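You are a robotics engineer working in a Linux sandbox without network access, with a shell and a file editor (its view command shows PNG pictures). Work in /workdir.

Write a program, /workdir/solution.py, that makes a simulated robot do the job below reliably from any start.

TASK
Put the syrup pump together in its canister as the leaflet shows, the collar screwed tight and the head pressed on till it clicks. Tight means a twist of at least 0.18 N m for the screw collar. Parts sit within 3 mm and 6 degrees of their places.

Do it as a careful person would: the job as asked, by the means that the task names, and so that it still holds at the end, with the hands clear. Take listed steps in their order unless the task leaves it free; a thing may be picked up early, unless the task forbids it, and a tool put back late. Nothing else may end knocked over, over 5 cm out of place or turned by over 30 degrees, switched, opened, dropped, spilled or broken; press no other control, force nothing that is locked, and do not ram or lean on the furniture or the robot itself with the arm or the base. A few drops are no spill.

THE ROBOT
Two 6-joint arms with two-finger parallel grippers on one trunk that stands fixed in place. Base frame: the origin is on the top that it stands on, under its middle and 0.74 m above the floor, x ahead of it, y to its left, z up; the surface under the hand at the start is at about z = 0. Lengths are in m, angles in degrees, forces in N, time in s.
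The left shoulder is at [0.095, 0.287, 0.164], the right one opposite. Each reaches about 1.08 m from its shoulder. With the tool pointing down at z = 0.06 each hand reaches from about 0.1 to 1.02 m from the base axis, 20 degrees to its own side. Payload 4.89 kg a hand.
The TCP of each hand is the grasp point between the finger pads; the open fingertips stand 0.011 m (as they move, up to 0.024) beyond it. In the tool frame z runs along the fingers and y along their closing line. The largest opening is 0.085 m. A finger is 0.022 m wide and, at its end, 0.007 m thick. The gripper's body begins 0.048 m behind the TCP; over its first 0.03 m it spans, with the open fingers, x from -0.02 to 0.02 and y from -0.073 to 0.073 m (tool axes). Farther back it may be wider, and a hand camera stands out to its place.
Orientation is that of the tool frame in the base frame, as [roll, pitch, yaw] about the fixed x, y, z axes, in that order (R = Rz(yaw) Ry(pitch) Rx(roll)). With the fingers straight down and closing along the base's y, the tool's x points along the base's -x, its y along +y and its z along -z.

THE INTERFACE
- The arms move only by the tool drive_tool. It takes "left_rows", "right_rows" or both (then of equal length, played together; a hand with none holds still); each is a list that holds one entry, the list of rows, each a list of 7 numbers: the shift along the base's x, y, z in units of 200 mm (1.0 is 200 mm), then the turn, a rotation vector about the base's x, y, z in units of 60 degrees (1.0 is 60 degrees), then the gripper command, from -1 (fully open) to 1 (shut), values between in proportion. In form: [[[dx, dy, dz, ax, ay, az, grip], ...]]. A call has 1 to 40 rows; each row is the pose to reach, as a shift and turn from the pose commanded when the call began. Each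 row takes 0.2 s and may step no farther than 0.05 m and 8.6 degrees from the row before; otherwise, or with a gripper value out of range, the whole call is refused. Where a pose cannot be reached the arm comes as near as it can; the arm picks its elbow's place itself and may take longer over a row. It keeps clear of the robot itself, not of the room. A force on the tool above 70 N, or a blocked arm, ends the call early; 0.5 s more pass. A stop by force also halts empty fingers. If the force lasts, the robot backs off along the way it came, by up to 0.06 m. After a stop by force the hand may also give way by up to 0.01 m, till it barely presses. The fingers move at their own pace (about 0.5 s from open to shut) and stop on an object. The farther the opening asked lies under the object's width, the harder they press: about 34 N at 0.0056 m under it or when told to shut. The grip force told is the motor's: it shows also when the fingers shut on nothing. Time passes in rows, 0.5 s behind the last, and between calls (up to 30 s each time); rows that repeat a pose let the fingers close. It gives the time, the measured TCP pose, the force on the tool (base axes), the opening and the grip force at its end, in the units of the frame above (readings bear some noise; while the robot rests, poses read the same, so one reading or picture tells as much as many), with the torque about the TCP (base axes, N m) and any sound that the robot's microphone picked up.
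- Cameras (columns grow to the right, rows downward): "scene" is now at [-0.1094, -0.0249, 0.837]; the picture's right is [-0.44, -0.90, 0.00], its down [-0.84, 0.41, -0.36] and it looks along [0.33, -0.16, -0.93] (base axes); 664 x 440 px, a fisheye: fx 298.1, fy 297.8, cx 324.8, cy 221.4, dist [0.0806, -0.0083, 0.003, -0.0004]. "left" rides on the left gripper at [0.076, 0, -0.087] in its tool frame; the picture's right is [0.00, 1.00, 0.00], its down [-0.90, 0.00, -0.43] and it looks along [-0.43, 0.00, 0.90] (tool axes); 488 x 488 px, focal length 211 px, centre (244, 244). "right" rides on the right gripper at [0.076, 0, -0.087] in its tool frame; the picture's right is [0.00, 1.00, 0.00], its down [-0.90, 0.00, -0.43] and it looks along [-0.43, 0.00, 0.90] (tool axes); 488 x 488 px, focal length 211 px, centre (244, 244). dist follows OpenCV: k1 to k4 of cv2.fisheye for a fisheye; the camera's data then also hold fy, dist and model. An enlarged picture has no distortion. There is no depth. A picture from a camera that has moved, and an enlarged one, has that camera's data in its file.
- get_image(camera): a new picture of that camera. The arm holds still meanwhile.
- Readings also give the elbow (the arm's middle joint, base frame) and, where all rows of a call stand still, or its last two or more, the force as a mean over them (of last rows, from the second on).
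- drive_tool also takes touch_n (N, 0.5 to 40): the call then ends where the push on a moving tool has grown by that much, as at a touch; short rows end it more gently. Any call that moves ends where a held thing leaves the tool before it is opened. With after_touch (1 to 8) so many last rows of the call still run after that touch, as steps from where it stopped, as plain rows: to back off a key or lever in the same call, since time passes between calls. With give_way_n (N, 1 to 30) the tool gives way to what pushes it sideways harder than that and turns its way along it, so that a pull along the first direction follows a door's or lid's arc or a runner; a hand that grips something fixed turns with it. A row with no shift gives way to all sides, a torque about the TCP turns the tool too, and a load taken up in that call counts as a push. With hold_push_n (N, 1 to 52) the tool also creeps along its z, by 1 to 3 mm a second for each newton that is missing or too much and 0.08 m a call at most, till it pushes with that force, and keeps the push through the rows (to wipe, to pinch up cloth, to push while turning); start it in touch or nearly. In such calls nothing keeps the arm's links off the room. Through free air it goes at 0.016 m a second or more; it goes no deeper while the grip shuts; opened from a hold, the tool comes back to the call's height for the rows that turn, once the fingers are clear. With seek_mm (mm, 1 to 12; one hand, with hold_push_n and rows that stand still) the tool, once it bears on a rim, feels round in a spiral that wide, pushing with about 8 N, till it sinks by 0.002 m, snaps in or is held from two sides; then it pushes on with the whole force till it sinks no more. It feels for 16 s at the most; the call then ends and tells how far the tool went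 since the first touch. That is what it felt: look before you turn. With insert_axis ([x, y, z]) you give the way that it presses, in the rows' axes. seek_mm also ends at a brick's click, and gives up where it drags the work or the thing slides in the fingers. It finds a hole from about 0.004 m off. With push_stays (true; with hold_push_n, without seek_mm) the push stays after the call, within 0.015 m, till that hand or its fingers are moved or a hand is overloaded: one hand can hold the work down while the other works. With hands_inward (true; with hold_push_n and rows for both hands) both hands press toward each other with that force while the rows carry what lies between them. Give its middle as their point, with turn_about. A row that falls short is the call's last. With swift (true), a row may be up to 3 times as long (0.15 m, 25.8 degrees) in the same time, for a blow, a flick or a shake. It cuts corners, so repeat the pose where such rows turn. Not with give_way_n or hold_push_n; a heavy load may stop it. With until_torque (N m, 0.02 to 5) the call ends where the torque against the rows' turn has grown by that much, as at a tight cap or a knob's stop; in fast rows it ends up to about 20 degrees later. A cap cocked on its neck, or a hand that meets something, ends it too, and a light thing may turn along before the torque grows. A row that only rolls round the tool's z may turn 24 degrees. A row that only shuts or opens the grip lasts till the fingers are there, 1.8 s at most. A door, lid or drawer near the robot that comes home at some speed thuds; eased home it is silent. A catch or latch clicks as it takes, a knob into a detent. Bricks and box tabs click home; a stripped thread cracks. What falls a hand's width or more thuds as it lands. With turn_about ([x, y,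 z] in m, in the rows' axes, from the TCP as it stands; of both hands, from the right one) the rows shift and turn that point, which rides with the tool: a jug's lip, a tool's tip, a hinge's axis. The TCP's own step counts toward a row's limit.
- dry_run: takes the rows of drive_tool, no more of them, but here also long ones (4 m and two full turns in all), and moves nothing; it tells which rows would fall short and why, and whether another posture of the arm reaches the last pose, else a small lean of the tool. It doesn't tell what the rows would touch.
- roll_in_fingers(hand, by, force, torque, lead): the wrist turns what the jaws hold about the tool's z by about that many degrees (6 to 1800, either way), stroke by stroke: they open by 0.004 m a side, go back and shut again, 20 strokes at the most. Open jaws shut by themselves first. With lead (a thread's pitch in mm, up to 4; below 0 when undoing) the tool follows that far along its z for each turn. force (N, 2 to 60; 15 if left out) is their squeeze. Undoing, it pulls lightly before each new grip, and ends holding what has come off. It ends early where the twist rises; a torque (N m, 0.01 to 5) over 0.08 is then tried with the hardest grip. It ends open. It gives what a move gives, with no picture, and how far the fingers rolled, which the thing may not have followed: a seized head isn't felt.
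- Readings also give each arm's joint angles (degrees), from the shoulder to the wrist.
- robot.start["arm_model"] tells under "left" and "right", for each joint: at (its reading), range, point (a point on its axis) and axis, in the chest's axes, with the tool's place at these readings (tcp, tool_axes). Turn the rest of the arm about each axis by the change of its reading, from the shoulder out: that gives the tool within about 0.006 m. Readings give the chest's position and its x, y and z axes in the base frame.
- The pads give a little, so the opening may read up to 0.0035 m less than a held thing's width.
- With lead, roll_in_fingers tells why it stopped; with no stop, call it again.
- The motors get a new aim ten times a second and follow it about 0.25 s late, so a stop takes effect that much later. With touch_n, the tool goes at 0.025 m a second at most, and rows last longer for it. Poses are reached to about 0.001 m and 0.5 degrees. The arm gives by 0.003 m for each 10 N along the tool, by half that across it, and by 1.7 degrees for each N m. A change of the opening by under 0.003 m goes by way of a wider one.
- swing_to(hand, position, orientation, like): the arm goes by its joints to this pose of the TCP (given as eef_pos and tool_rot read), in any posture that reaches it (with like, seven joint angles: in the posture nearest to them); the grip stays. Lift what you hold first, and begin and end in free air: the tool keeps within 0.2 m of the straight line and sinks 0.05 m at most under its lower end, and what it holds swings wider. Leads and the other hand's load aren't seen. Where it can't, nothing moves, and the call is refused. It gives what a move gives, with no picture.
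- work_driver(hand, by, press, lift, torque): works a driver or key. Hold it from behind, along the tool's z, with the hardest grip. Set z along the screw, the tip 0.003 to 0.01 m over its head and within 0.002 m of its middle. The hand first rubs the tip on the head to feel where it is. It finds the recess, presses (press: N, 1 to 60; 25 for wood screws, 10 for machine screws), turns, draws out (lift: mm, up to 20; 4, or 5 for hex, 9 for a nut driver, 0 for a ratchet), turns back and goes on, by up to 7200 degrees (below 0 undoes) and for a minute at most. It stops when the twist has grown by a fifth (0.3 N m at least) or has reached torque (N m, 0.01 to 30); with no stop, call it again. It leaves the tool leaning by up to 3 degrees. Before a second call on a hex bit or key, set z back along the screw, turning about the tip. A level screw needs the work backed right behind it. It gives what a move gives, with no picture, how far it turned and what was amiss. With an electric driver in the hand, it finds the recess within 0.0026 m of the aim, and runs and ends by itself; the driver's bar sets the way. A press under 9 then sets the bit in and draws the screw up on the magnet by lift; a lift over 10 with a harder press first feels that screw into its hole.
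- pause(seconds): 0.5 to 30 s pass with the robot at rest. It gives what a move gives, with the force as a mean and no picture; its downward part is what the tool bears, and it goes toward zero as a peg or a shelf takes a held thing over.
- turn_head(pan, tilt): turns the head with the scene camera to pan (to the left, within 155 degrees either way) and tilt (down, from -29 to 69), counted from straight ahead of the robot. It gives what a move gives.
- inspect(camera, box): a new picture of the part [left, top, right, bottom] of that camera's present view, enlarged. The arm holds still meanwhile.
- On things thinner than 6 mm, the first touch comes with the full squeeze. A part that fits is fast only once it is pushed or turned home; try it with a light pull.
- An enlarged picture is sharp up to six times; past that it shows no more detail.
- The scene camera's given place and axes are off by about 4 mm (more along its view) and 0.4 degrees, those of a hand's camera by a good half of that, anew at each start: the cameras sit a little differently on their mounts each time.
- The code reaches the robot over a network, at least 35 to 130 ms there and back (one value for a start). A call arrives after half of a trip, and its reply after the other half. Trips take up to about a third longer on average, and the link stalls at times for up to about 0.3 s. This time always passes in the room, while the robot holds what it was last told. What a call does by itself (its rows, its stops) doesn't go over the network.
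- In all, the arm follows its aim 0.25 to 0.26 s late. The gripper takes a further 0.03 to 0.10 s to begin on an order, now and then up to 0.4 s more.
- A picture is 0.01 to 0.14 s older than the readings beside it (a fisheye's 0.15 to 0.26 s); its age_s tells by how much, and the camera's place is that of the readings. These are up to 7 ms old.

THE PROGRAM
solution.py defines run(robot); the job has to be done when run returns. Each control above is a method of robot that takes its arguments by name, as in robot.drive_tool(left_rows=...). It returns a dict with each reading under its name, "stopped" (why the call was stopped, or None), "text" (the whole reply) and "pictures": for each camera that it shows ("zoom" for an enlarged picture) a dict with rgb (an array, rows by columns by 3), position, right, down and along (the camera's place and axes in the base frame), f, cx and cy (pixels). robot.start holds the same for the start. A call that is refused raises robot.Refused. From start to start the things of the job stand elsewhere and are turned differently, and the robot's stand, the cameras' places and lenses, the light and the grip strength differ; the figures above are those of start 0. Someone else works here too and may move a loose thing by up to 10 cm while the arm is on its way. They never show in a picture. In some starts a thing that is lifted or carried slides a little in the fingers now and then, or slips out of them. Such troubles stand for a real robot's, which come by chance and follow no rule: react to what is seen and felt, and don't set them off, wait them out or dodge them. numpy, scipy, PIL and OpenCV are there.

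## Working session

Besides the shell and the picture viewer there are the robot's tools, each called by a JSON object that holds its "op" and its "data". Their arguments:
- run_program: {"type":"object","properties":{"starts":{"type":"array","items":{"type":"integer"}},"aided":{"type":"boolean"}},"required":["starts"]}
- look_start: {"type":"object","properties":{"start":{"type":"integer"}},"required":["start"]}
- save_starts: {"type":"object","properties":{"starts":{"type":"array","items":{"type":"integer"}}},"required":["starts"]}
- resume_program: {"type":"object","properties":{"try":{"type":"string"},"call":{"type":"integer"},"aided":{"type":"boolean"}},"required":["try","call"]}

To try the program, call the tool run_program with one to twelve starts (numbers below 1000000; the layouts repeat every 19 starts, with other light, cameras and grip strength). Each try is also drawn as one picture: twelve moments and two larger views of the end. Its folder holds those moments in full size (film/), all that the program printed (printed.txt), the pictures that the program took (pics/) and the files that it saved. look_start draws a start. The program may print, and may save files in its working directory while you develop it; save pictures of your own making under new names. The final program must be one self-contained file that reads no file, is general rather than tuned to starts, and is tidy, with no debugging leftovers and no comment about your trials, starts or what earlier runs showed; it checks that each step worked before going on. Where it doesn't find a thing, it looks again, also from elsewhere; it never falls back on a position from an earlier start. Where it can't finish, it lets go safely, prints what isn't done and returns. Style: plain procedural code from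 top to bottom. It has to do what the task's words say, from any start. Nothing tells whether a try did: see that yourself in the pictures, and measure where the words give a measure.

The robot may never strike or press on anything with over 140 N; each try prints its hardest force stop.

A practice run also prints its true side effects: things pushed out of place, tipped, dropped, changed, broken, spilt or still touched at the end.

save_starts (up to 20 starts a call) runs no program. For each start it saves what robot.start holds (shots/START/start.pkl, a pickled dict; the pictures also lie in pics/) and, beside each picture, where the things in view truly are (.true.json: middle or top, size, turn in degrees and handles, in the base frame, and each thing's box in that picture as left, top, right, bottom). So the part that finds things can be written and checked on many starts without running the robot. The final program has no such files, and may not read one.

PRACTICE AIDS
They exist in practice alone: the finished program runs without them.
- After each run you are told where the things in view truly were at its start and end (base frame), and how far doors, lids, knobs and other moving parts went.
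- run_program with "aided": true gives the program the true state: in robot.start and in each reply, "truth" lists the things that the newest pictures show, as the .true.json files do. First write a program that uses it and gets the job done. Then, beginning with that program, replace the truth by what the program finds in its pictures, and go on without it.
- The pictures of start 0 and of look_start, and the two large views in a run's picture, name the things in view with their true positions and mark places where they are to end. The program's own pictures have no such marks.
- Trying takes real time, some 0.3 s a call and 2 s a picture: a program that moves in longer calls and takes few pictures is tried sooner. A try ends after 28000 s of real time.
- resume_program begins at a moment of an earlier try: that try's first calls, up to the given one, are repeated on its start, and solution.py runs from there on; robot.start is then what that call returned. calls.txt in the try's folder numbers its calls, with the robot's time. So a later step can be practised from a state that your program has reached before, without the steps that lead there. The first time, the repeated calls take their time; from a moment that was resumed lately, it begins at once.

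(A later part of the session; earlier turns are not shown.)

```bash
cd /workdir && cat src/a_base.py src/d_arm.py src/e_move.py
```

```text
"""Puts the syrup pump together in its canister: barrel, ball, spring, plunger, collar, ring, head."""

from functools import lru_cache
from itertools import product
from types import SimpleNamespace

import cv2
import numpy as np
from scipy.sparse.csgraph import dijkstra
from scipy.spatial.distance import cdist
from scipy.spatial.transform import Rotation

UP = np.array([0.0, 0.0, 1.0])
SIDE = {"left": 1.0, "right": -1.0}
OTHER = {"left": "right", "right": "left"}
POINT_DOWN = np.diag([-1.0, 1.0, -1.0])


# ---------------------------------------------------------------- poses (4 x 4 matrices)

def unit(v):
    v = np.asarray(v, float)
    return v / np.maximum(np.linalg.norm(v, axis=-1, keepdims=True), 1e-12)


def turn(axis, degrees):
    return Rotation.from_rotvec(unit(axis) * np.radians(degrees)[..., None]).as_matrix()


def leaning(lean, bearing, roll):
    """The rotation of a tool that leans from straight down toward a bearing, rolled about its fingers."""
    return turn(UP, bearing) @ turn([0, 1, 0], lean) @ turn(UP, roll) @ POINT_DOWN


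def turn_onto(a, b):
    return Rotation.align_vectors([unit(b)], [unit(a)])[0].as_matrix()


def pose(rotation=np.eye(3), position=(0, 0, 0)):
    out = np.zeros(np.broadcast_shapes(np.shape(rotation)[:-2], np.shape(position)[:-1]) + (4, 4))
    out[..., :3, :3], out[..., :3, 3], out[..., 3, 3] = rotation, position, 1
    return out


def shifted(place, shift):
    return pose(position=shift) @ place


def backed(tool, distance):
    """A tool pose drawn back along its fingers."""
    return tool @ pose(position=-np.multiply.outer(distance, UP))


def apply(place, points):
    shift = place[:3, 3] if place.ndim == 2 else place[:, None, :3, 3]
    return np.asarray(points) @ np.swapaxes(place[..., :3, :3], -1, -2) + shift


def rotation_between(a, b):
    """The rotation vector, in degrees about the base axes, that turns pose a into pose b."""
    return Rotation.from_matrix(b[..., :3, :3] @ np.swapaxes(a[..., :3, :3], -1, -2)).as_rotvec(degrees=True)


def angle_between(a, b):
    return np.degrees(np.arccos(np.clip((unit(a) * unit(b)).sum(-1), -1, 1)))


def across(axis):
    """Two unit vectors square to the axis and to each other."""
    first = unit(np.cross(axis, UP if abs(axis[2]) < 0.9 else [1.0, 0, 0]))
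    return first, np.cross(axis, first)


# ---------------------------------------------------------------- the robot's body

SHOULDER = np.array([0.06, 0.42, 0.164])
UPPER_ARM, FOREARM, WRIST_ASIDE, WRIST_AHEAD, TOOL_LENGTH = 0.425, 0.392, 0.134, 0.1, 0.2421
JOINT_LOW = np.array([-100, -80, 10, -60, 16, -171])
JOINT_HIGH = np.array([100, 100, 161, 265, 164, 171])
MAST = np.array([[-0.02, 0, 0, -0.14, 0, 0.95, 0.06, 0.09, 0], [0, 0, 0, 0, 0, 0.12, 0.058, 0.058, 0],
                 [0.06, 0.42, 0, 0.06, 0.42, 0.05, 0.078, 0.064, 0], [0.06, -0.42, 0, 0.06, -0.42, 0.05, 0.078, 0.064, 0]])


def mirrored(hand, poses):
    """The right arm is the left one's mirror image."""
    flip = np.diag([1, SIDE[hand], 1, 1])
    return flip @ poses @ flip


def arm_chain(hand, joints):
    """Tool poses, and the links as rows of spheres (x, y, z, radius), for rows of six joint angles."""
    joints = np.atleast_2d(joints)
    swing = turn(UP, -joints[:, 0])
    inward = -swing[:, :, 1]
    shoulder = np.tile(SHOULDER, (len(joints), 1))
    elbow = shoulder + UPPER_ARM * (swing @ turn([0, 1, 0], joints[:, 1]))[:, :, 2]
    wrist = elbow + FOREARM * (swing @ turn([0, 1, 0], joints[:, 1] + joints[:, 2]))[:, :, 2]
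    pitch = swing @ turn([0, 1, 0], joints[:, 1] + joints[:, 2] - joints[:, 3])
    corner = wrist + WRIST_ASIDE * inward
    centre = corner + WRIST_AHEAD * pitch[:, :, 0]
    rotation = pitch @ turn([1, 0, 0], joints[:, 4] - 90) @ turn(UP, joints[:, 5]) @ POINT_DOWN
    links = [(shoulder - 0.11 * UP, shoulder + 0.02 * UP, 0.068, 4),
             (shoulder + 0.05 * inward, shoulder + 0.16 * inward, 0.066, 4),
             (shoulder + 0.138 * inward, elbow + 0.138 * inward, 0.054, 12),
             (elbow + 0.16 * inward, elbow, 0.064, 5),
             (elbow + 0.007 * inward, wrist + 0.007 * inward, 0.042, 12),
             (wrist - 0.015 * inward, corner, 0.044, 5),
             (corner - 0.015 * pitch[:, :, 0], centre + 0.01 * pitch[:, :, 0], 0.044, 5),
             (centre - 0.02 * rotation[:, :, 2], centre + 0.08 * rotation[:, :, 2], 0.044, 4)]
    spheres = [np.insert(np.linspace(a, b, count, axis=1) * [1, SIDE[hand], 1], 3, radius, axis=2)
               for a, b, radius, count in links]
    return mirrored(hand, pose(rotation, centre + TOOL_LENGTH * rotation[:, :, 2])), spheres


def joints_for(hand, poses):
    """Joint angles that reach tool poses with the elbow up; NaN where there are none."""
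    poses = mirrored(hand, np.reshape(poses, (-1, 4, 4)))
    centre = poses[:, :3, 3] - TOOL_LENGTH * poses[:, :3, 2] - SHOULDER
    aside = WRIST_ASIDE / np.hypot(centre[:, 0], centre[:, 1])
    heading = np.degrees(np.arctan2(centre[:, 1], centre[:, 0]) + np.arcsin(np.minimum(aside, 1)))
    back = turn(UP, -heading)
    centre, rotation = (back @ centre[..., None])[..., 0], back @ poses[:, :3, :3] @ POINT_DOWN
    pitch = np.arctan2(rotation[:, 0, 2], rotation[:, 2, 2])
    lean = -np.arcsin(np.clip(rotation[:, 1, 2], -1, 1))
    roll = np.arctan2(rotation[:, 1, 0], rotation[:, 1, 1])
    out, high = centre[:, 0] - WRIST_AHEAD * np.cos(pitch), centre[:, 2] + WRIST_AHEAD * np.sin(pitch)
    bend = np.arccos(np.clip((out ** 2 + high ** 2 - UPPER_ARM ** 2 - FOREARM ** 2) / (2 * UPPER_ARM * FOREARM), -1, 1))
    lift = np.arctan2(out, high) - np.arctan2(FOREARM * np.sin(bend), UPPER_ARM + FOREARM * np.cos(bend))
    joints = np.column_stack([-heading, np.degrees([lift, bend, lift + bend - pitch, lean + np.pi / 2, roll]).T])
    joints[(aside > 0.93) | (joints < JOINT_LOW).any(1) | (joints > JOINT_HIGH).any(1)] = np.nan
    return joints


def fingertip(opening):
    """How far the fingertips stand beyond the TCP; they swing forward as they shut."""
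    return np.sqrt(0.0575 ** 2 - (opening / 2 - 0.0057) ** 2) - 0.033


def finger_links(opening):
    """Each link of the fingers as (end, end, half width, half thickness) in the tool frame."""
    y, z = opening / 2, fingertip(opening)
    knuckle = (0.056 + 0.08 * opening, -0.063 - 0.28 * opening)
    links = [((y + 0.0037, z - 0.0037), (y + 0.0037, z - 0.036), 0.011, 0.0037),
             ((y + 0.0085, z - 0.0115), (y + 0.0085, z - 0.04), 0.009, 0.0052),
             ((y + 0.0075, z - 0.0445), (y + 0.0255, z - 0.051), 0.014, 0.0065),
             ((y + 0.0255, z - 0.051), knuckle, 0.014, 0.0065),
             (knuckle, (0.03, -0.0835), 0.014, 0.007),
             ((y + 0.0075, z - 0.0445), (0.0132, -0.0775), 0.0195, 0.0065)]
    return [(np.array([0, side * a[0], a[1]]), np.array([0, side * b[0], b[1]]), wide, thick)
            for side in (-1, 1) for a, b, wide, thick in links]


@lru_cache(maxsize=None)
def hand_spheres(opening):
    spheres = [[0, 0, -0.13, 0.042], [0.083, 0, -0.1, 0.026], [0.055, 0, -0.112, 0.018]]
    for side in (-1, 1):
        spheres += [[0, side * 0.008, -0.098, 0.04], [0, side * 0.012, -0.07, 0.022],
                    [-0.042, side * 0.015, -0.088, 0.02], [-0.042, side * 0.015, -0.108, 0.02]]
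    for a, b, wide, thick in finger_links(opening):
        for x in np.linspace(0.7 * thick - wide, wide - 0.7 * thick, int(1.2 * wide / thick) + 1):
            spheres += [[x, *point[1:], thick] for point in np.linspace(a, b, int(np.linalg.norm(b - a) / 0.008) + 2)]
    return np.array(spheres)


def hand_boxes(opening):
    boxes = [box([-0.01, 0, -0.115], [0.048, 0.04, 0.038]), box([0, 0, -0.07], [0.02, 0.035, 0.02]),
             box([0.085, 0, -0.107], [0.018, 0.018, 0.011], turn([0, 1, 0], -25))]
    for a, b, wide, thick in finger_links(opening):
        axes = np.column_stack([[1, 0, 0], np.cross(unit(b - a), [1, 0, 0]), unit(b - a)])
        boxes.append(box((a + b) / 2, [wide, thick, np.linalg.norm(b - a) / 2 + thick], axes))
    return np.vstack(boxes)


def carried_spheres(poses, spheres):
    centres = spheres[:, :3] @ np.swapaxes(poses[:, :3, :3], 1, 2) + poses[:, None, :3, 3]
    return np.concatenate([centres, np.broadcast_to(spheres[:, 3:], centres.shape[:2] + (1,))], axis=2)


def sphere_gap(a, b):
    return (cdist(a[:, :3], b[:, :3]) - a[:, 3:] - b[:, 3]).min()


# ---------------------------------------------------------------- moving

FULL_OPENING = 0.085
JOINT_WEIGHT = np.array([1.5, 1.5, 1.2, 0.8, 0.8, 0.5])
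SELF_MARGIN = 0.01
PARKED = {hand: pose(POINT_DOWN, [0.42, 0.55 * side, 0.42]) for hand, side in SIDE.items()}


def call(cell, control, **arguments):
    """Use a control of the robot, keep its readings and notice a part that has left the fingers."""
    try:
        reply = getattr(cell.robot, control)(**arguments)
    except cell.robot.Refused as refusal:
        raise RuntimeError(f"{control} was refused: {refusal}") from refusal
    cell.readings.update(reply)
    for hand in list(cell.held):
        told = f"({hand} hand): the held thing left" in (reply["stopped"] or "")
        if told or cell.readings[hand + "_width"] < cell.held_width[hand] - 0.005:
            raise RuntimeError(f"the {cell.held.pop(hand)[0]} slipped out of the fingers")
    return reply


def tool_pose(cell, hand):
    rotation = Rotation.from_euler("xyz", cell.readings[hand + "_tool_rot"], degrees=True).as_matrix()
    return pose(rotation, cell.readings[hand + "_eef_pos"])


def joints_now(cell, hand):
    return np.delete(cell.readings[hand + "_joint angles"], 2)


def opening_now(cell, hand):
    return round(cell.readings[hand + "_width"], 3)


def hand_and_load(cell, hand):
    spheres = hand_spheres(opening_now(cell, hand))
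    return np.vstack([spheres, load_spheres(*cell.held[hand])]) if hand in cell.held else spheres


def body_spheres(hand, joints, at_hand):
    poses, links = arm_chain(hand, joints)
    return np.concatenate(links + [carried_spheres(poses, at_hand)], axis=1)[0]


def room_gap(cell, spheres, but=()):
    """The least gap to the table, the things on it and whatever lies behind the leaflet, for each row of spheres.

    Low over the table the room is known to be free as far back as a part has been seen to lie."""
    rods, boxes = solids(cell.places, but)
    points = spheres[..., :3].reshape(-1, 3)
    back = np.where(points[:, 2] < 0.25, max(cell.far, cell.farthest_part), cell.far)
    gaps = np.min([rod_distance(points, rods), box_distance(points, boxes), points[:, 2], back - points[:, 0]], axis=0)
    return (gaps.reshape(spheres.shape[:2]) - spheres[..., 3]).min(1)


def arm_gap(cell, hand, joints, at_hand, other=None):
    """The least gap of the arm's links to the room, and of the arm and its hand to the rest of the robot."""
    if np.isnan(joints).any():
        return -1.0
    poses, links = arm_chain(hand, joints)
    ends = carried_spheres(poses, at_hand)
    gap = room_gap(cell, np.concatenate(links[2:], axis=1)).min() + SELF_MARGIN
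    for k, end in enumerate(ends):
        trunk, forearm = np.vstack([link[k] for link in links[:3]]), links[4][k]
        wrist = np.vstack([link[k] for link in links[5:]])
        gap = min(gap, sphere_gap(np.vstack([wrist, end]), trunk), sphere_gap(end, forearm))
        if other is not None:
            gap = min(gap, sphere_gap(np.vstack([trunk, links[3][k], forearm, wrist, end]), other))
    return gap - SELF_MARGIN


def other_arm(cell, hand):
    return body_spheres(OTHER[hand], joints_now(cell, OTHER[hand]), hand_and_load(cell, OTHER[hand]))


def parked_arm(hand):
    return body_spheres(hand, joints_for(hand, PARKED[hand]), hand_spheres(FULL_OPENING))


def near_pump(cell, spheres):
    """Whether a sphere is where the pump might stand if someone has moved it."""
    if "canister" not in cell.places:
        return False
    away, radii = spheres[..., :3] - pump_top(cell)[1], spheres[..., 3]
    return ((np.linalg.norm(away[..., :2], axis=-1) - radii < 0.16) & (away[..., 2] - radii < 0.01)).any()


def free_gap(cell, hand, joints, at_hand, other):
    """The least gap of the arm and its hand to anything; near the pump it counts as narrow."""
    gap = arm_gap(cell, hand, joints, at_hand, other)
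    if gap < 0:
        return gap
    spheres = carried_spheres(arm_chain(hand, joints)[0], at_hand)
    return min(gap, room_gap(cell, spheres).min(), 0.017 if near_pump(cell, spheres) else 1)


def find_route(cell, hand, goal):
    """Joint waypoints to the goal through free air: the shortest way in a small, lazily checked road map."""
    at_hand, other = hand_and_load(cell, hand), other_arm(cell, hand)
    ends = np.clip([joints_now(cell, hand), goal], JOINT_LOW + 0.01, JOINT_HIGH - 0.01)
    random = np.random.default_rng(0)
    raised = [joints_for(hand, shifted(arm_chain(hand, ends)[0], lift * UP)) for lift in (0.05, 0.12, 0.22)]
    between = ends[0] + random.uniform(0, 1, (70, 1)) * (ends[1] - ends[0])
    between += random.normal([0, -10, -15, -25, 0, 0], [20, 15, 20, 25, 20, 30], between.shape)
    nodes = np.vstack([ends, *raised, np.clip(between, JOINT_LOW, JOINT_HIGH)])
    gaps = np.array([free_gap(cell, hand, node, at_hand, other) for node in nodes])
    keep = (gaps > 0.02) | (np.arange(len(nodes)) < 2)
    nodes, gaps = nodes[keep], gaps[keep]
    cost, checked = cdist(nodes * JOINT_WEIGHT, nodes * JOINT_WEIGHT) + 15, set()
    for _ in range(250):
        lengths, before = dijkstra(cost, indices=1, return_predecessors=True)
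        if np.isinf(lengths[0]):
            break
        route = [0]
        while route[-1] != 1:
            route.append(before[route[-1]])
        for a, b in sorted(set(zip(route, route[1:])) - checked):
            steps = np.linspace(nodes[a], nodes[b], int(np.linalg.norm((nodes[b] - nodes[a]) * JOINT_WEIGHT) / 3) + 2)
            same_posture = np.abs(joints_for(hand, arm_chain(hand, steps)[0]) - steps)[1:].max() < 1
            if not same_posture or free_gap(cell, hand, steps, at_hand, other) < min(0.022, gaps[a], gaps[b]) - 0.002:
                cost[a, b] = cost[b, a] = np.inf
                break
            checked.add((a, b))
        else:
            return nodes[route]
    raise RuntimeError(f"no free way for the {hand} arm")


def drive(cell, hand, poses, **options):
    """One call of drive_tool through these poses; the grip stays as last asked."""
    start, poses = tool_pose(cell, hand), np.reshape(poses, (-1, 4, 4))
    rows = np.column_stack([(poses[:, :3, 3] - start[:3, 3]) / 0.2, rotation_between(start, poses) / 60,
                            np.full(len(poses), 1 - 2 * cell.asked[hand] / FULL_OPENING)])
    reply = call(cell, "drive_tool", **{hand + "_rows": [rows.tolist()]}, **options)
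    if "out of reach" in reply["text"]:
        cell.cornered.add(hand)
        raise RuntimeError(f"the {hand} arm fell short of a pose")
    return reply


def set_opening(cell, hand, opening):
    cell.asked[hand] = float(np.clip(opening, 0, FULL_OPENING))
    drive(cell, hand, tool_pose(cell, hand))
    return cell.readings[hand + "_width"]


def eased(count):
    """Shares of a way in about this many steps, with a gentle start and end."""
    steps = np.concatenate([[0.3, 0.7], np.ones(max(int(np.ceil(count)) - 2, 0)), [0.7, 0.3]])
    return np.cumsum(steps) / steps.sum()


def straight_poses(start, goal, shares):
    turns = Rotation.from_rotvec(np.outer(shares, rotation_between(start, goal)), degrees=True).as_matrix()
    return pose(turns @ start[:3, :3], start[:3, 3] + np.outer(shares, goal[:3, 3] - start[:3, 3]))


def glide(cell, hand, goal, step=0.02, **options):
    start = tool_pose(cell, hand)
    count = max(np.linalg.norm(goal[:3, 3] - start[:3, 3]) / step, np.linalg.norm(rotation_between(start, goal)) / 5)
    return drive(cell, hand, straight_poses(start, goal, eased(min(count, 38))), **options)


def settle(cell, hand, goal, within=0.0004):
    """Correct the tool's position till it reads as the goal's."""
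    for _ in range(6):
        now = tool_pose(cell, hand)
        error = (goal - now)[:3, 3]
        if np.linalg.norm(error * [1, 1, 0.5]) < within:
            break
        drive(cell, hand, shifted(now, 0.8 * error))


def travel(cell, hand, goal):
    """Go to a tool pose by a planned way."""
    joints = joints_for(hand, goal)[0]
    if np.isnan(joints).any():
        raise RuntimeError(f"a pose is out of the {hand} arm's reach")
    route = find_route(cell, hand, joints)
    fine = np.vstack([np.linspace(a, b, 60) for a, b in zip(route, route[1:])])
    poses = arm_chain(hand, fine)[0]
    rows = np.max([np.linalg.norm(np.diff(poses[:, :3, 3], axis=0), axis=1) / 0.035,
                   np.linalg.norm(rotation_between(poses[:-1], poses[1:]), axis=1) / 6,
                   np.abs(np.diff(fine, axis=0)).max(1) / 8], axis=0)
    rows = np.concatenate([[0], np.cumsum(rows)])
    at = eased(rows[-1]) * rows[-1]
    poses = arm_chain(hand, np.column_stack([np.interp(at, rows, column) for column in fine.T]))[0]
    for part in np.array_split(poses, -(-len(poses) // 24)):
        stopped = drive(cell, hand, part)["stopped"]
        if stopped:
            cell.bumps += 1
            raise RuntimeError(f"the {hand} arm was stopped on its way: {stopped}")
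```

```bash
cd /workdir && cat src/j_grip.py
```

```text
# ---------------------------------------------------------------- gripping

# Where a part may be held, the best first: (a round piece's axis, the place along it, the width there,
# how far the fingertips reach past the axis).
AXIS, SPOUT = np.eye(4), pose(turn([0, 1, 0], 92.7), 0.021 * UP)
HOLDS = {"barrel": [(AXIS, 0.098, 0.029, 0.01), (AXIS, 0.066, 0.029, 0.008), (AXIS, 0.125, 0.029, 0.004),
                    (AXIS, 0.026, 0.01, 0.004)],
         "ball": [(AXIS, 0.007, 0.014, 0.0032)],
         "spring": [(AXIS, 0.034, 0.02, 0.006)],
         "plunger": [(AXIS, 0.06, 0.012, 0.004), (AXIS, 0.04, 0.012, 0.005), (AXIS, 0.007, 0.022, 0.006)],
         "collar": [(AXIS, 0.01, 0.0535, 0.005), (AXIS, 0.012, 0.0535, 0.003)],
         "ring": [(AXIS, 0.007, 0.025, 0.004), (AXIS, 0.009, 0.025, 0.002)],
         "head": [(AXIS, 0.02, 0.0355, 0.008), (AXIS, 0.005, 0.022, 0.005), (SPOUT, 0.045, 0.0086, 0.004)]}
# How far a part's foot has to be under the pump's top for the pump to guide it.
GUIDED = {"barrel": 0.06, "ball": -0.004, "spring": 0.012, "plunger": 0.012, "collar": 0.04, "ring": 0.02, "head": 0.01}
SPARE, STANDOFF, HOVER, NUDGE = 0.012, 0.04, 0.03, 0.07


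@lru_cache(maxsize=None)
def grips_of(name):
    """The ways to hold a part, each with the tool's pose in the part's frame."""
    grips = []
    for rank, (axis, along, width, depth) in enumerate(HOLDS[name]):
        spheres, hold = hand_spheres(width), axis @ pose(position=along * UP)
        for tilt, aside in product(range(-165, 181, 15), (0, -0.006, 0.006) if width < 0.028 else (0,)):
            rotations = leaning(tilt, np.arange(0, 360, 10), 0)
            for tool in hold @ pose(rotations) @ pose(position=[aside, 0, depth - fingertip(width)]):
                if (rod_distance(apply(tool, spheres[:, :3]), RODS[name]) - spheres[:, 3]).min() > -0.001:
                    spout_aside = (1 - tool[0, 0]) / 2 + 4 * tool[0, 1] ** 2 if name == "head" else 0
                    cost = 2 * rank + abs(tilt) / 30 + 500 * abs(aside) + spout_aside
                    grips.append(SimpleNamespace(tool=tool, hold=hold, width=width, tilt=tilt, cost=cost))
    return grips


def release_height(cell, name, in_hand, width):
    """How low the part's foot can be brought before the hand would meet the pump."""
    spheres = np.vstack([hand_spheres(width), hand_spheres(width + SPARE)])
    centres = apply(np.linalg.inv(in_hand), spheres[:, :3])
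    rods = np.vstack([placed_rods(pose(position=SEAT[part] * UP), RODS[part]) for part in cell.built])
    for height in np.arange(rods[:, 5].max() + 0.01, SEAT[name] - 0.004, -0.001):
        if (rod_distance(centres + height * UP, rods) - spheres[:, 3]).min() < 0.0025:
            break
    return height + cell.places["canister"][2, 3]


def plan_insertion(cell, hand, name, in_hand, width):
    """The tool's poses at hovering, letting go and drawing back, for the part's best turn on the pump; or None."""
    low, top = release_height(cell, name, in_hand, width), pump_top(cell)[1]
    pads = apply(np.linalg.inv(in_hand), (fingertip(width) - 0.006) * UP)
    if low > top[2] - GUIDED[name] or np.hypot(*pads[:2]) > 0.02:
        return None
    at_hand, other, choices = hand_spheres(width + SPARE), parked_arm(OTHER[hand]), []
    for yaw in [0] if name == "head" else range(0, 360, 15):
        rotation = cell.places["canister"][:3, :3] @ turn(UP, yaw)
        hover, lowest = pose(rotation, [top + HOVER * UP, [*top[:2], low]]) @ np.linalg.inv(in_hand)
        way = np.array([hover, lowest, backed(lowest, STANDOFF), backed(hover, STANDOFF)])
        joints = joints_for(hand, way)
        gap = arm_gap(cell, hand, joints, at_hand, other)
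        if gap > 0.015 and np.ptp(joints, axis=0).max() < 60:
            gap = min(gap, room_gap(cell, carried_spheres(way, at_hand), [name, *cell.built]).min())
            margin = min((joints - JOINT_LOW).min(), (JOINT_HIGH - joints).min())
            if gap > 0.015:
                choices.append((1000 * min(gap, 0.05) + min(margin, 30) - abs(joints[0, 5]) / 30, way))
    return max(choices, key=lambda one: one[0], default=(0, None))[1]


def same_places(name, place):
    """The spring and the ring are the same either way up."""
    flipped = place @ pose(turn([1, 0, 0], 180), height_of(name) * UP)
    return [place, flipped] if name in ("spring", "ring") else [place]


def held_as(name, grip, in_hand):
    """A part's pose in the hand once the pads have centred it; the ball's axis is taken along the fingers."""
    hold = in_hand @ grip.hold
    rotation = POINT_DOWN if name == "ball" else turn_onto(hold[:3, 2], hold[:3, 2] * [1, 0, 1]) @ hold[:3, :3]
    return pose(rotation, hold[:3, 3] * [1, 0, 1]) @ np.linalg.inv(grip.hold)


def plan_pick(cell, name, hands):
    """The best (hand, place, grip) to pick a part up, or None; grips that allow no insertion come last."""
    choices, rods = [], solids(cell.places, [name])[0]
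    for place in same_places(name, cell.places[name]):
        for grip in grips_of(name):
            tool = place @ grip.tool
            lean = angle_between(tool[:3, 2], -UP)
            if lean > 50 or abs(tool[2, 1]) > 0.45:
                continue
            way = np.vstack([backed(tool, np.linspace(0, STANDOFF, 5)), shifted(tool, np.outer([0.015, 0.03, 0.06], UP))])
            shut_gap = room_gap(cell, carried_spheres(way[:1], hand_spheres(grip.width)), [name]).min()
            gap = min(room_gap(cell, carried_spheres(way, hand_spheres(grip.width + SPARE)), [name]).min(), shut_gap + 0.001)
            if gap > 0:
                cost = grip.cost + lean / 40 + 10 * abs(tool[2, 1]) + 0.012 / (gap + 0.001) + 3000 * max(0.002 - shut_gap, 0)
                cost += 3 * sum(np.allclose(tool, missed, atol=[0.3, 0.3, 0.2, 0.015]) for missed in cell.missed_grips)
                cost += 4 * (rods_hide(apply(place, probes(name)), eye_pose(cell, "left", way[4])[:3, 3], rods).mean() > 0.4)
                for hand in hands:
                    joints = joints_for(hand, way)
                    if np.ptp(joints, axis=0).max() < 45:
                        margin = min((joints - JOINT_LOW).min(), (JOINT_HIGH - joints).min())
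                        choices.append((cost + 10 / (margin + 1) - 3 * SIDE[hand] * tool[1, 3], hand, place, grip, joints))
    reserves, fits, parked = {}, {}, {hand: parked_arm(OTHER[hand]) for hand in hands}
    for _, hand, place, grip, joints in sorted(choices, key=lambda one: one[0]):
        gap = arm_gap(cell, hand, joints[[0, 4, -1]], hand_spheres(grip.width + SPARE), parked[hand])
        if gap > 0.003:
            kind = (hand, grip.cost, grip.tilt, id(grip) if name == "head" else 0)
            if kind not in fits:
                in_hand = held_as(name, grip, np.linalg.inv(grip.tool))
                fits[kind] = plan_insertion(cell, hand, name, in_hand, grip.width) is not None
            if fits[kind] and gap > 0.02:
                return hand, place, grip
            reserves.setdefault((fits[kind], round(min(gap, 0.02) / 0.005)), (hand, place, grip))
    return reserves[max(reserves)] if reserves else None


def plan_nudge(cell, name):
    """A hand and its poses (over the start, start, end, over the end) to push a part into the open."""
    body, at_hand = load_spheres(name, cell.places[name]), hand_spheres(0)
    middle, floor = body[:, :3].mean(0), apply(cell.places[name], load_rims(name))[:, 2].min()
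    headings = []
    for heading in range(0, 360, 10):
        shifts = pose(position=np.outer(np.linspace(0, NUDGE, 8), turn(UP, heading)[:, 0]))
        gaps = room_gap(cell, carried_spheres(shifts, body), [name])
        above = np.insert(apply(shifts[-1], middle + np.outer([0.02, 0.09], UP)), 3, 0, axis=1)
        if gaps.min() > gaps[0] - 0.002:
            headings.append((room_gap(cell, above[:, None], [name]).sum(), heading))
    for (_, heading), lean, aside in product(sorted(headings, reverse=True), (10, 25, 40), (0, -0.005, 0.005)):
        ahead, left, _ = turn(UP, heading).T
        behind = middle + aside * left + (((body[:, :3] - middle) @ ahead - body[:, 3]).min() - 0.016) * ahead
        for bearing, roll in product(range(0, 360, 30), range(0, 360, 90)):
            start = backed(pose(leaning(lean, bearing, heading + roll - bearing), behind), fingertip(0))
            start[2, 3] += floor + 0.003 - (apply(start, at_hand[:, :3])[:, 2] - at_hand[:, 3]).min()
            stroke = shifted(start, np.outer(np.linspace(0, NUDGE, 8), ahead))
            way = np.array([backed(start, STANDOFF), *stroke, backed(stroke[-1], STANDOFF)])
            swept = carried_spheres(way, at_hand)
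            if room_gap(cell, swept[:2]).min() > 0.001 and room_gap(cell, swept, [name]).min() > 0.001:
                for hand in SIDE:
                    joints, other = joints_for(hand, way), parked_arm(OTHER[hand])
                    if np.ptp(joints, axis=0).max() < 45 and arm_gap(cell, hand, joints, at_hand, other) > 0.01:
                        return hand, way[[0, 1, -2, -1]]
    raise RuntimeError(f"there is no room to grip the {name}")


def nudge(cell, name):
    """Push a part that lies too close to something out into the open, with the shut fingertips."""
    hand, way = plan_nudge(cell, name)
    park(cell, OTHER[hand])
    set_opening(cell, hand, 0)
    travel(cell, hand, way[0])
    if not glide(cell, hand, way[1], 0.003, touch_n=4)["stopped"]:
        glide(cell, hand, way[2], 0.003, touch_n=4)
    glide(cell, hand, backed(tool_pose(cell, hand), STANDOFF), 0.008)


def take_hold(cell, hand, name, place, grip):
    """Approach a part, make sure that it is still there and shut the fingers on it."""
    goal = place @ grip.tool
    set_opening(cell, hand, grip.width + SPARE)
    travel(cell, hand, backed(goal, STANDOFF))
    view = picture_of(cell, hand, name, place)
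    seen, sureness = find_at(cell, name, [view], place)
    sight = unit(middle_of(name, place) - view["eye"][:3, 3])
    if sureness < 0.5 * SURE or np.linalg.norm(np.cross(middle_of(name, seen) - middle_of(name, place), sight)) > 0.005:
        if sureness < SURE:
            rule_out(cell, name, place)
        raise RuntimeError(f"the {name} is not where it was")
    settle(cell, hand, backed(goal, STANDOFF), within=0.0007)
    if glide(cell, hand, goal, 0.003, touch_n=5)["stopped"] and np.linalg.norm((tool_pose(cell, hand) - goal)[:3, 3]) > 0.003:
        glide(cell, hand, backed(goal, STANDOFF))
        raise RuntimeError(f"the fingers met something on their way to the {name}")
    settle(cell, hand, goal)
    width = set_opening(cell, hand, 0)
    cell.places.pop(name, None)
    if not -0.004 < width - grip.width < 0.0025:
        set_opening(cell, hand, max(width, grip.width) + SPARE)
        glide(cell, hand, backed(goal, STANDOFF))
        if width < 0.003:
            rule_out(cell, name, place)
        raise RuntimeError(f"the fingers missed the {name}")
    cell.held[hand], cell.held_width[hand] = (name, held_as(name, grip, np.linalg.inv(tool_pose(cell, hand)) @ place)), width
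    cell.handled.add(name)


def let_go(cell, hand):
    """Open the fingers a little and draw them back; gives the place where the part was left."""
    place = tool_pose(cell, hand) @ cell.held.pop(hand)[1]
    set_opening(cell, hand, cell.held_width[hand] + SPARE + 0.004)
    glide(cell, hand, backed(tool_pose(cell, hand), STANDOFF), 0.008)
    return place


def nearer_hand(cell, name):
    return "left" if cell.places[name][1, 3] > 0 else "right"


def pick_up(cell, name):
    if name not in cell.places:
        cell.ruled_out[name].clear()
        raise RuntimeError(f"the {name} was not found")
    plan = plan_pick(cell, name, SIDE)
    hand = plan[0] if plan else nearer_hand(cell, name)
    park(cell, OTHER[hand])
    locate(cell, hand, name)
    check_canister(cell, hand)
    plan = plan_pick(cell, name, [hand]) or plan_pick(cell, name, [OTHER[hand]])
    if plan is None:
        nudge(cell, name)
        raise RuntimeError(f"the {name} had to be pushed free")
    hand, place, grip = plan
    park(cell, OTHER[hand])
    cell.missed_grips.append(place @ grip.tool)
    take_hold(cell, hand, name, place, grip)
    cell.missed_grips.pop()
    glide(cell, hand, shifted(tool_pose(cell, hand), 0.03 * UP), 0.008)
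    rise(cell, hand)


def watch_load(cell, hand, points, way, unlike=UP):
    """Bring the other hand's camera to see the points, out of this hand's way and as near its closing line as may be."""
    closing = tool_pose(cell, hand)[:3, 1]
    swept = np.vstack([body_spheres(hand, joints, hand_spheres(FULL_OPENING)) for joints in joints_for(hand, way)])
    for least, most in ((0.65, 0.9), (0.4, 0.65), (0, 0.4)):
        def suits(goal):
            return least <= abs(goal[:3, 2] @ closing) < most and angle_between(goal[:3, 2], unlike) > 40

        if go_to_see(cell, OTHER[hand], points, [0.26, 0.32, 0.38], [60, 70, 50, 40], cell.built, suits, swept):
            return


def measure_load(cell, hand, earlier=()):
    """See with both cameras how the part lies in the fingers; gives the pictures.

    A part may slide and turn between the pads, and the head, held by its rim, may also cock sideways.
    The spring's slanting coils can pass for a tilt, so it takes clearer signs there."""
    name, in_hand = cell.held[hand]
    if name == "ball":
        return []
    tool, others = tool_pose(cell, hand), all_but(cell, name)
    axes, views = tool[:3, :3], [*earlier, *(picture_of(cell, camera, name, tool @ in_hand) for camera in SIDE)]
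    play, gain = 6 if name == "head" else 0.5, 0.15 if name == "spring" else 0.025
    cocked = np.outer(np.radians([0, -play, play]), [0, 0, 0, *axes[:, 0]])
    place, agreed = fit(name, tool @ in_hand, views, others, [0.0015, 0.001], [0.001] * 3 + [0.3] * 3)
    for slide, tilt in ((0.003, 4), (0.008, 12), (0.003, 4)):
        slid = home_in(name, place, views, others, [slide, 0.0004 * play, slide, play, tilt, play], axes)[0]
        for guess in [*moved(place, cocked, tool[:3, 3]), slid]:
            found = fit(name, guess, views, others, [0.003, 0.002, 0.001, 0.001], [0.002] * 3 + [play, 3, play], axes)
            if found[1] > agreed + gain:
                place, agreed = found
    cell.held[hand] = (name, np.linalg.inv(tool) @ place)
    return views


def plan_handover(cell, giver):
    """A pose of the giving hand in free air, and a grip of the other hand that allows the insertion; or None."""
    (name, in_hand), taker = cell.held[giver], OTHER[giver]
    lean, bearing, roll = [values.ravel() for values in np.meshgrid(range(30, 106, 15), range(0, 360, 20), range(0, 360, 30))]
    rotations = leaning(lean, bearing, roll)
    offers = pose(rotations, [0.4, 0, 0.36] - rotations @ middle_of(name, in_hand))
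    giving, giving_hand = joints_for(giver, offers), hand_spheres(opening_now(cell, giver) + SPARE)
    choices = []
    for grip in grips_of(name):
        if abs(grip.tilt) <= 90:
            way = backed(in_hand @ grip.tool, np.linspace(0, STANDOFF, 3))
            gap = sphere_gap(np.vstack(carried_spheres(way, hand_spheres(grip.width + SPARE))), giving_hand)
            if gap > 0.003:
                choices.append((grip.cost + 0.012 / gap, grip))
    for _, grip in sorted(choices, key=lambda one: one[0]):
        taking, taking_hand = joints_for(taker, offers @ in_hand @ grip.tool), hand_spheres(grip.width + SPARE)
        joints = np.stack([giving, taking, joints_for(giver, backed(offers, 2 * STANDOFF)),
                           joints_for(taker, backed(offers @ in_hand @ grip.tool, STANDOFF))])
        margins = np.nan_to_num(np.minimum(joints - JOINT_LOW, JOINT_HIGH - joints).min((0, 2)))
        if margins.max() < 8 or plan_insertion(cell, taker, name, np.linalg.inv(grip.tool), grip.width) is None:
            continue
        for k in np.argsort(-margins)[:(margins > 8).sum()]:
            links = [np.concatenate(arm_chain(hand, one[k])[1], axis=1)[0] for hand, one in ((giver, giving), (taker, taking))]
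            if min(free_gap(cell, giver, joints[0::2, k], giving_hand, links[1]),
                   free_gap(cell, taker, joints[1::2, k], taking_hand, links[0])) > 0.025:
                return offers[k], grip
    return None


def hand_over(cell, giver):
    """Pass a part that is held the wrong way round to the other hand."""
    name, taker = cell.held[giver][0], OTHER[giver]
    plan = plan_handover(cell, giver)
    if plan is None:
        put_down(cell, giver)
        raise RuntimeError(f"the {name} could not be put in as it was held")
    offer, grip = plan
    park(cell, taker)
    travel(cell, giver, offer)
    watch_load(cell, giver, load_spheres(name, offer @ cell.held[giver][1])[:, :3], offer)
    measure_load(cell, giver)
    take_hold(cell, taker, name, tool_pose(cell, giver) @ cell.held[giver][1], grip)
    let_go(cell, giver)
    glide(cell, giver, backed(tool_pose(cell, giver), STANDOFF))
    park(cell, giver)


def put_down(cell, hand):
    """Set the held part down on the freest spot of the table."""
    name, in_hand = cell.held[hand]
    at_hand = hand_and_load(cell, hand)
    x, y, yaw = [values.ravel() for values in np.meshgrid(np.arange(0.2, 0.5, 0.03), np.arange(-0.1, 0.4, 0.03), [-90, 0, 90])]
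    reach = max(apply(in_hand, load_rims(name))[:, 2].max(), fingertip(opening_now(cell, hand)))
    spots = pose(turn(UP, yaw) @ POINT_DOWN, np.column_stack([x, SIDE[hand] * y, np.full(len(x), reach + TABLE)]))
    spheres, (rods, boxes) = carried_spheres(spots, at_hand), solids(cell.places)
    gaps = [(np.minimum(rod_distance(one[:, :3], rods), box_distance(one[:, :3], boxes)) - one[:, 3]).min() for one in spheres]
    park(cell, OTHER[hand])
    for spot in spots[np.argsort(gaps)[::-1]]:
        if arm_gap(cell, hand, joints_for(hand, backed(spot, np.array([0, STANDOFF]))), at_hand) > 0.02:
            travel(cell, hand, backed(spot, STANDOFF))
            glide(cell, hand, spot, 0.002, touch_n=3)
            cell.places[name] = let_go(cell, hand)
            rise(cell, hand)
            return
    raise RuntimeError(f"there is no room to put the {name} down")
```

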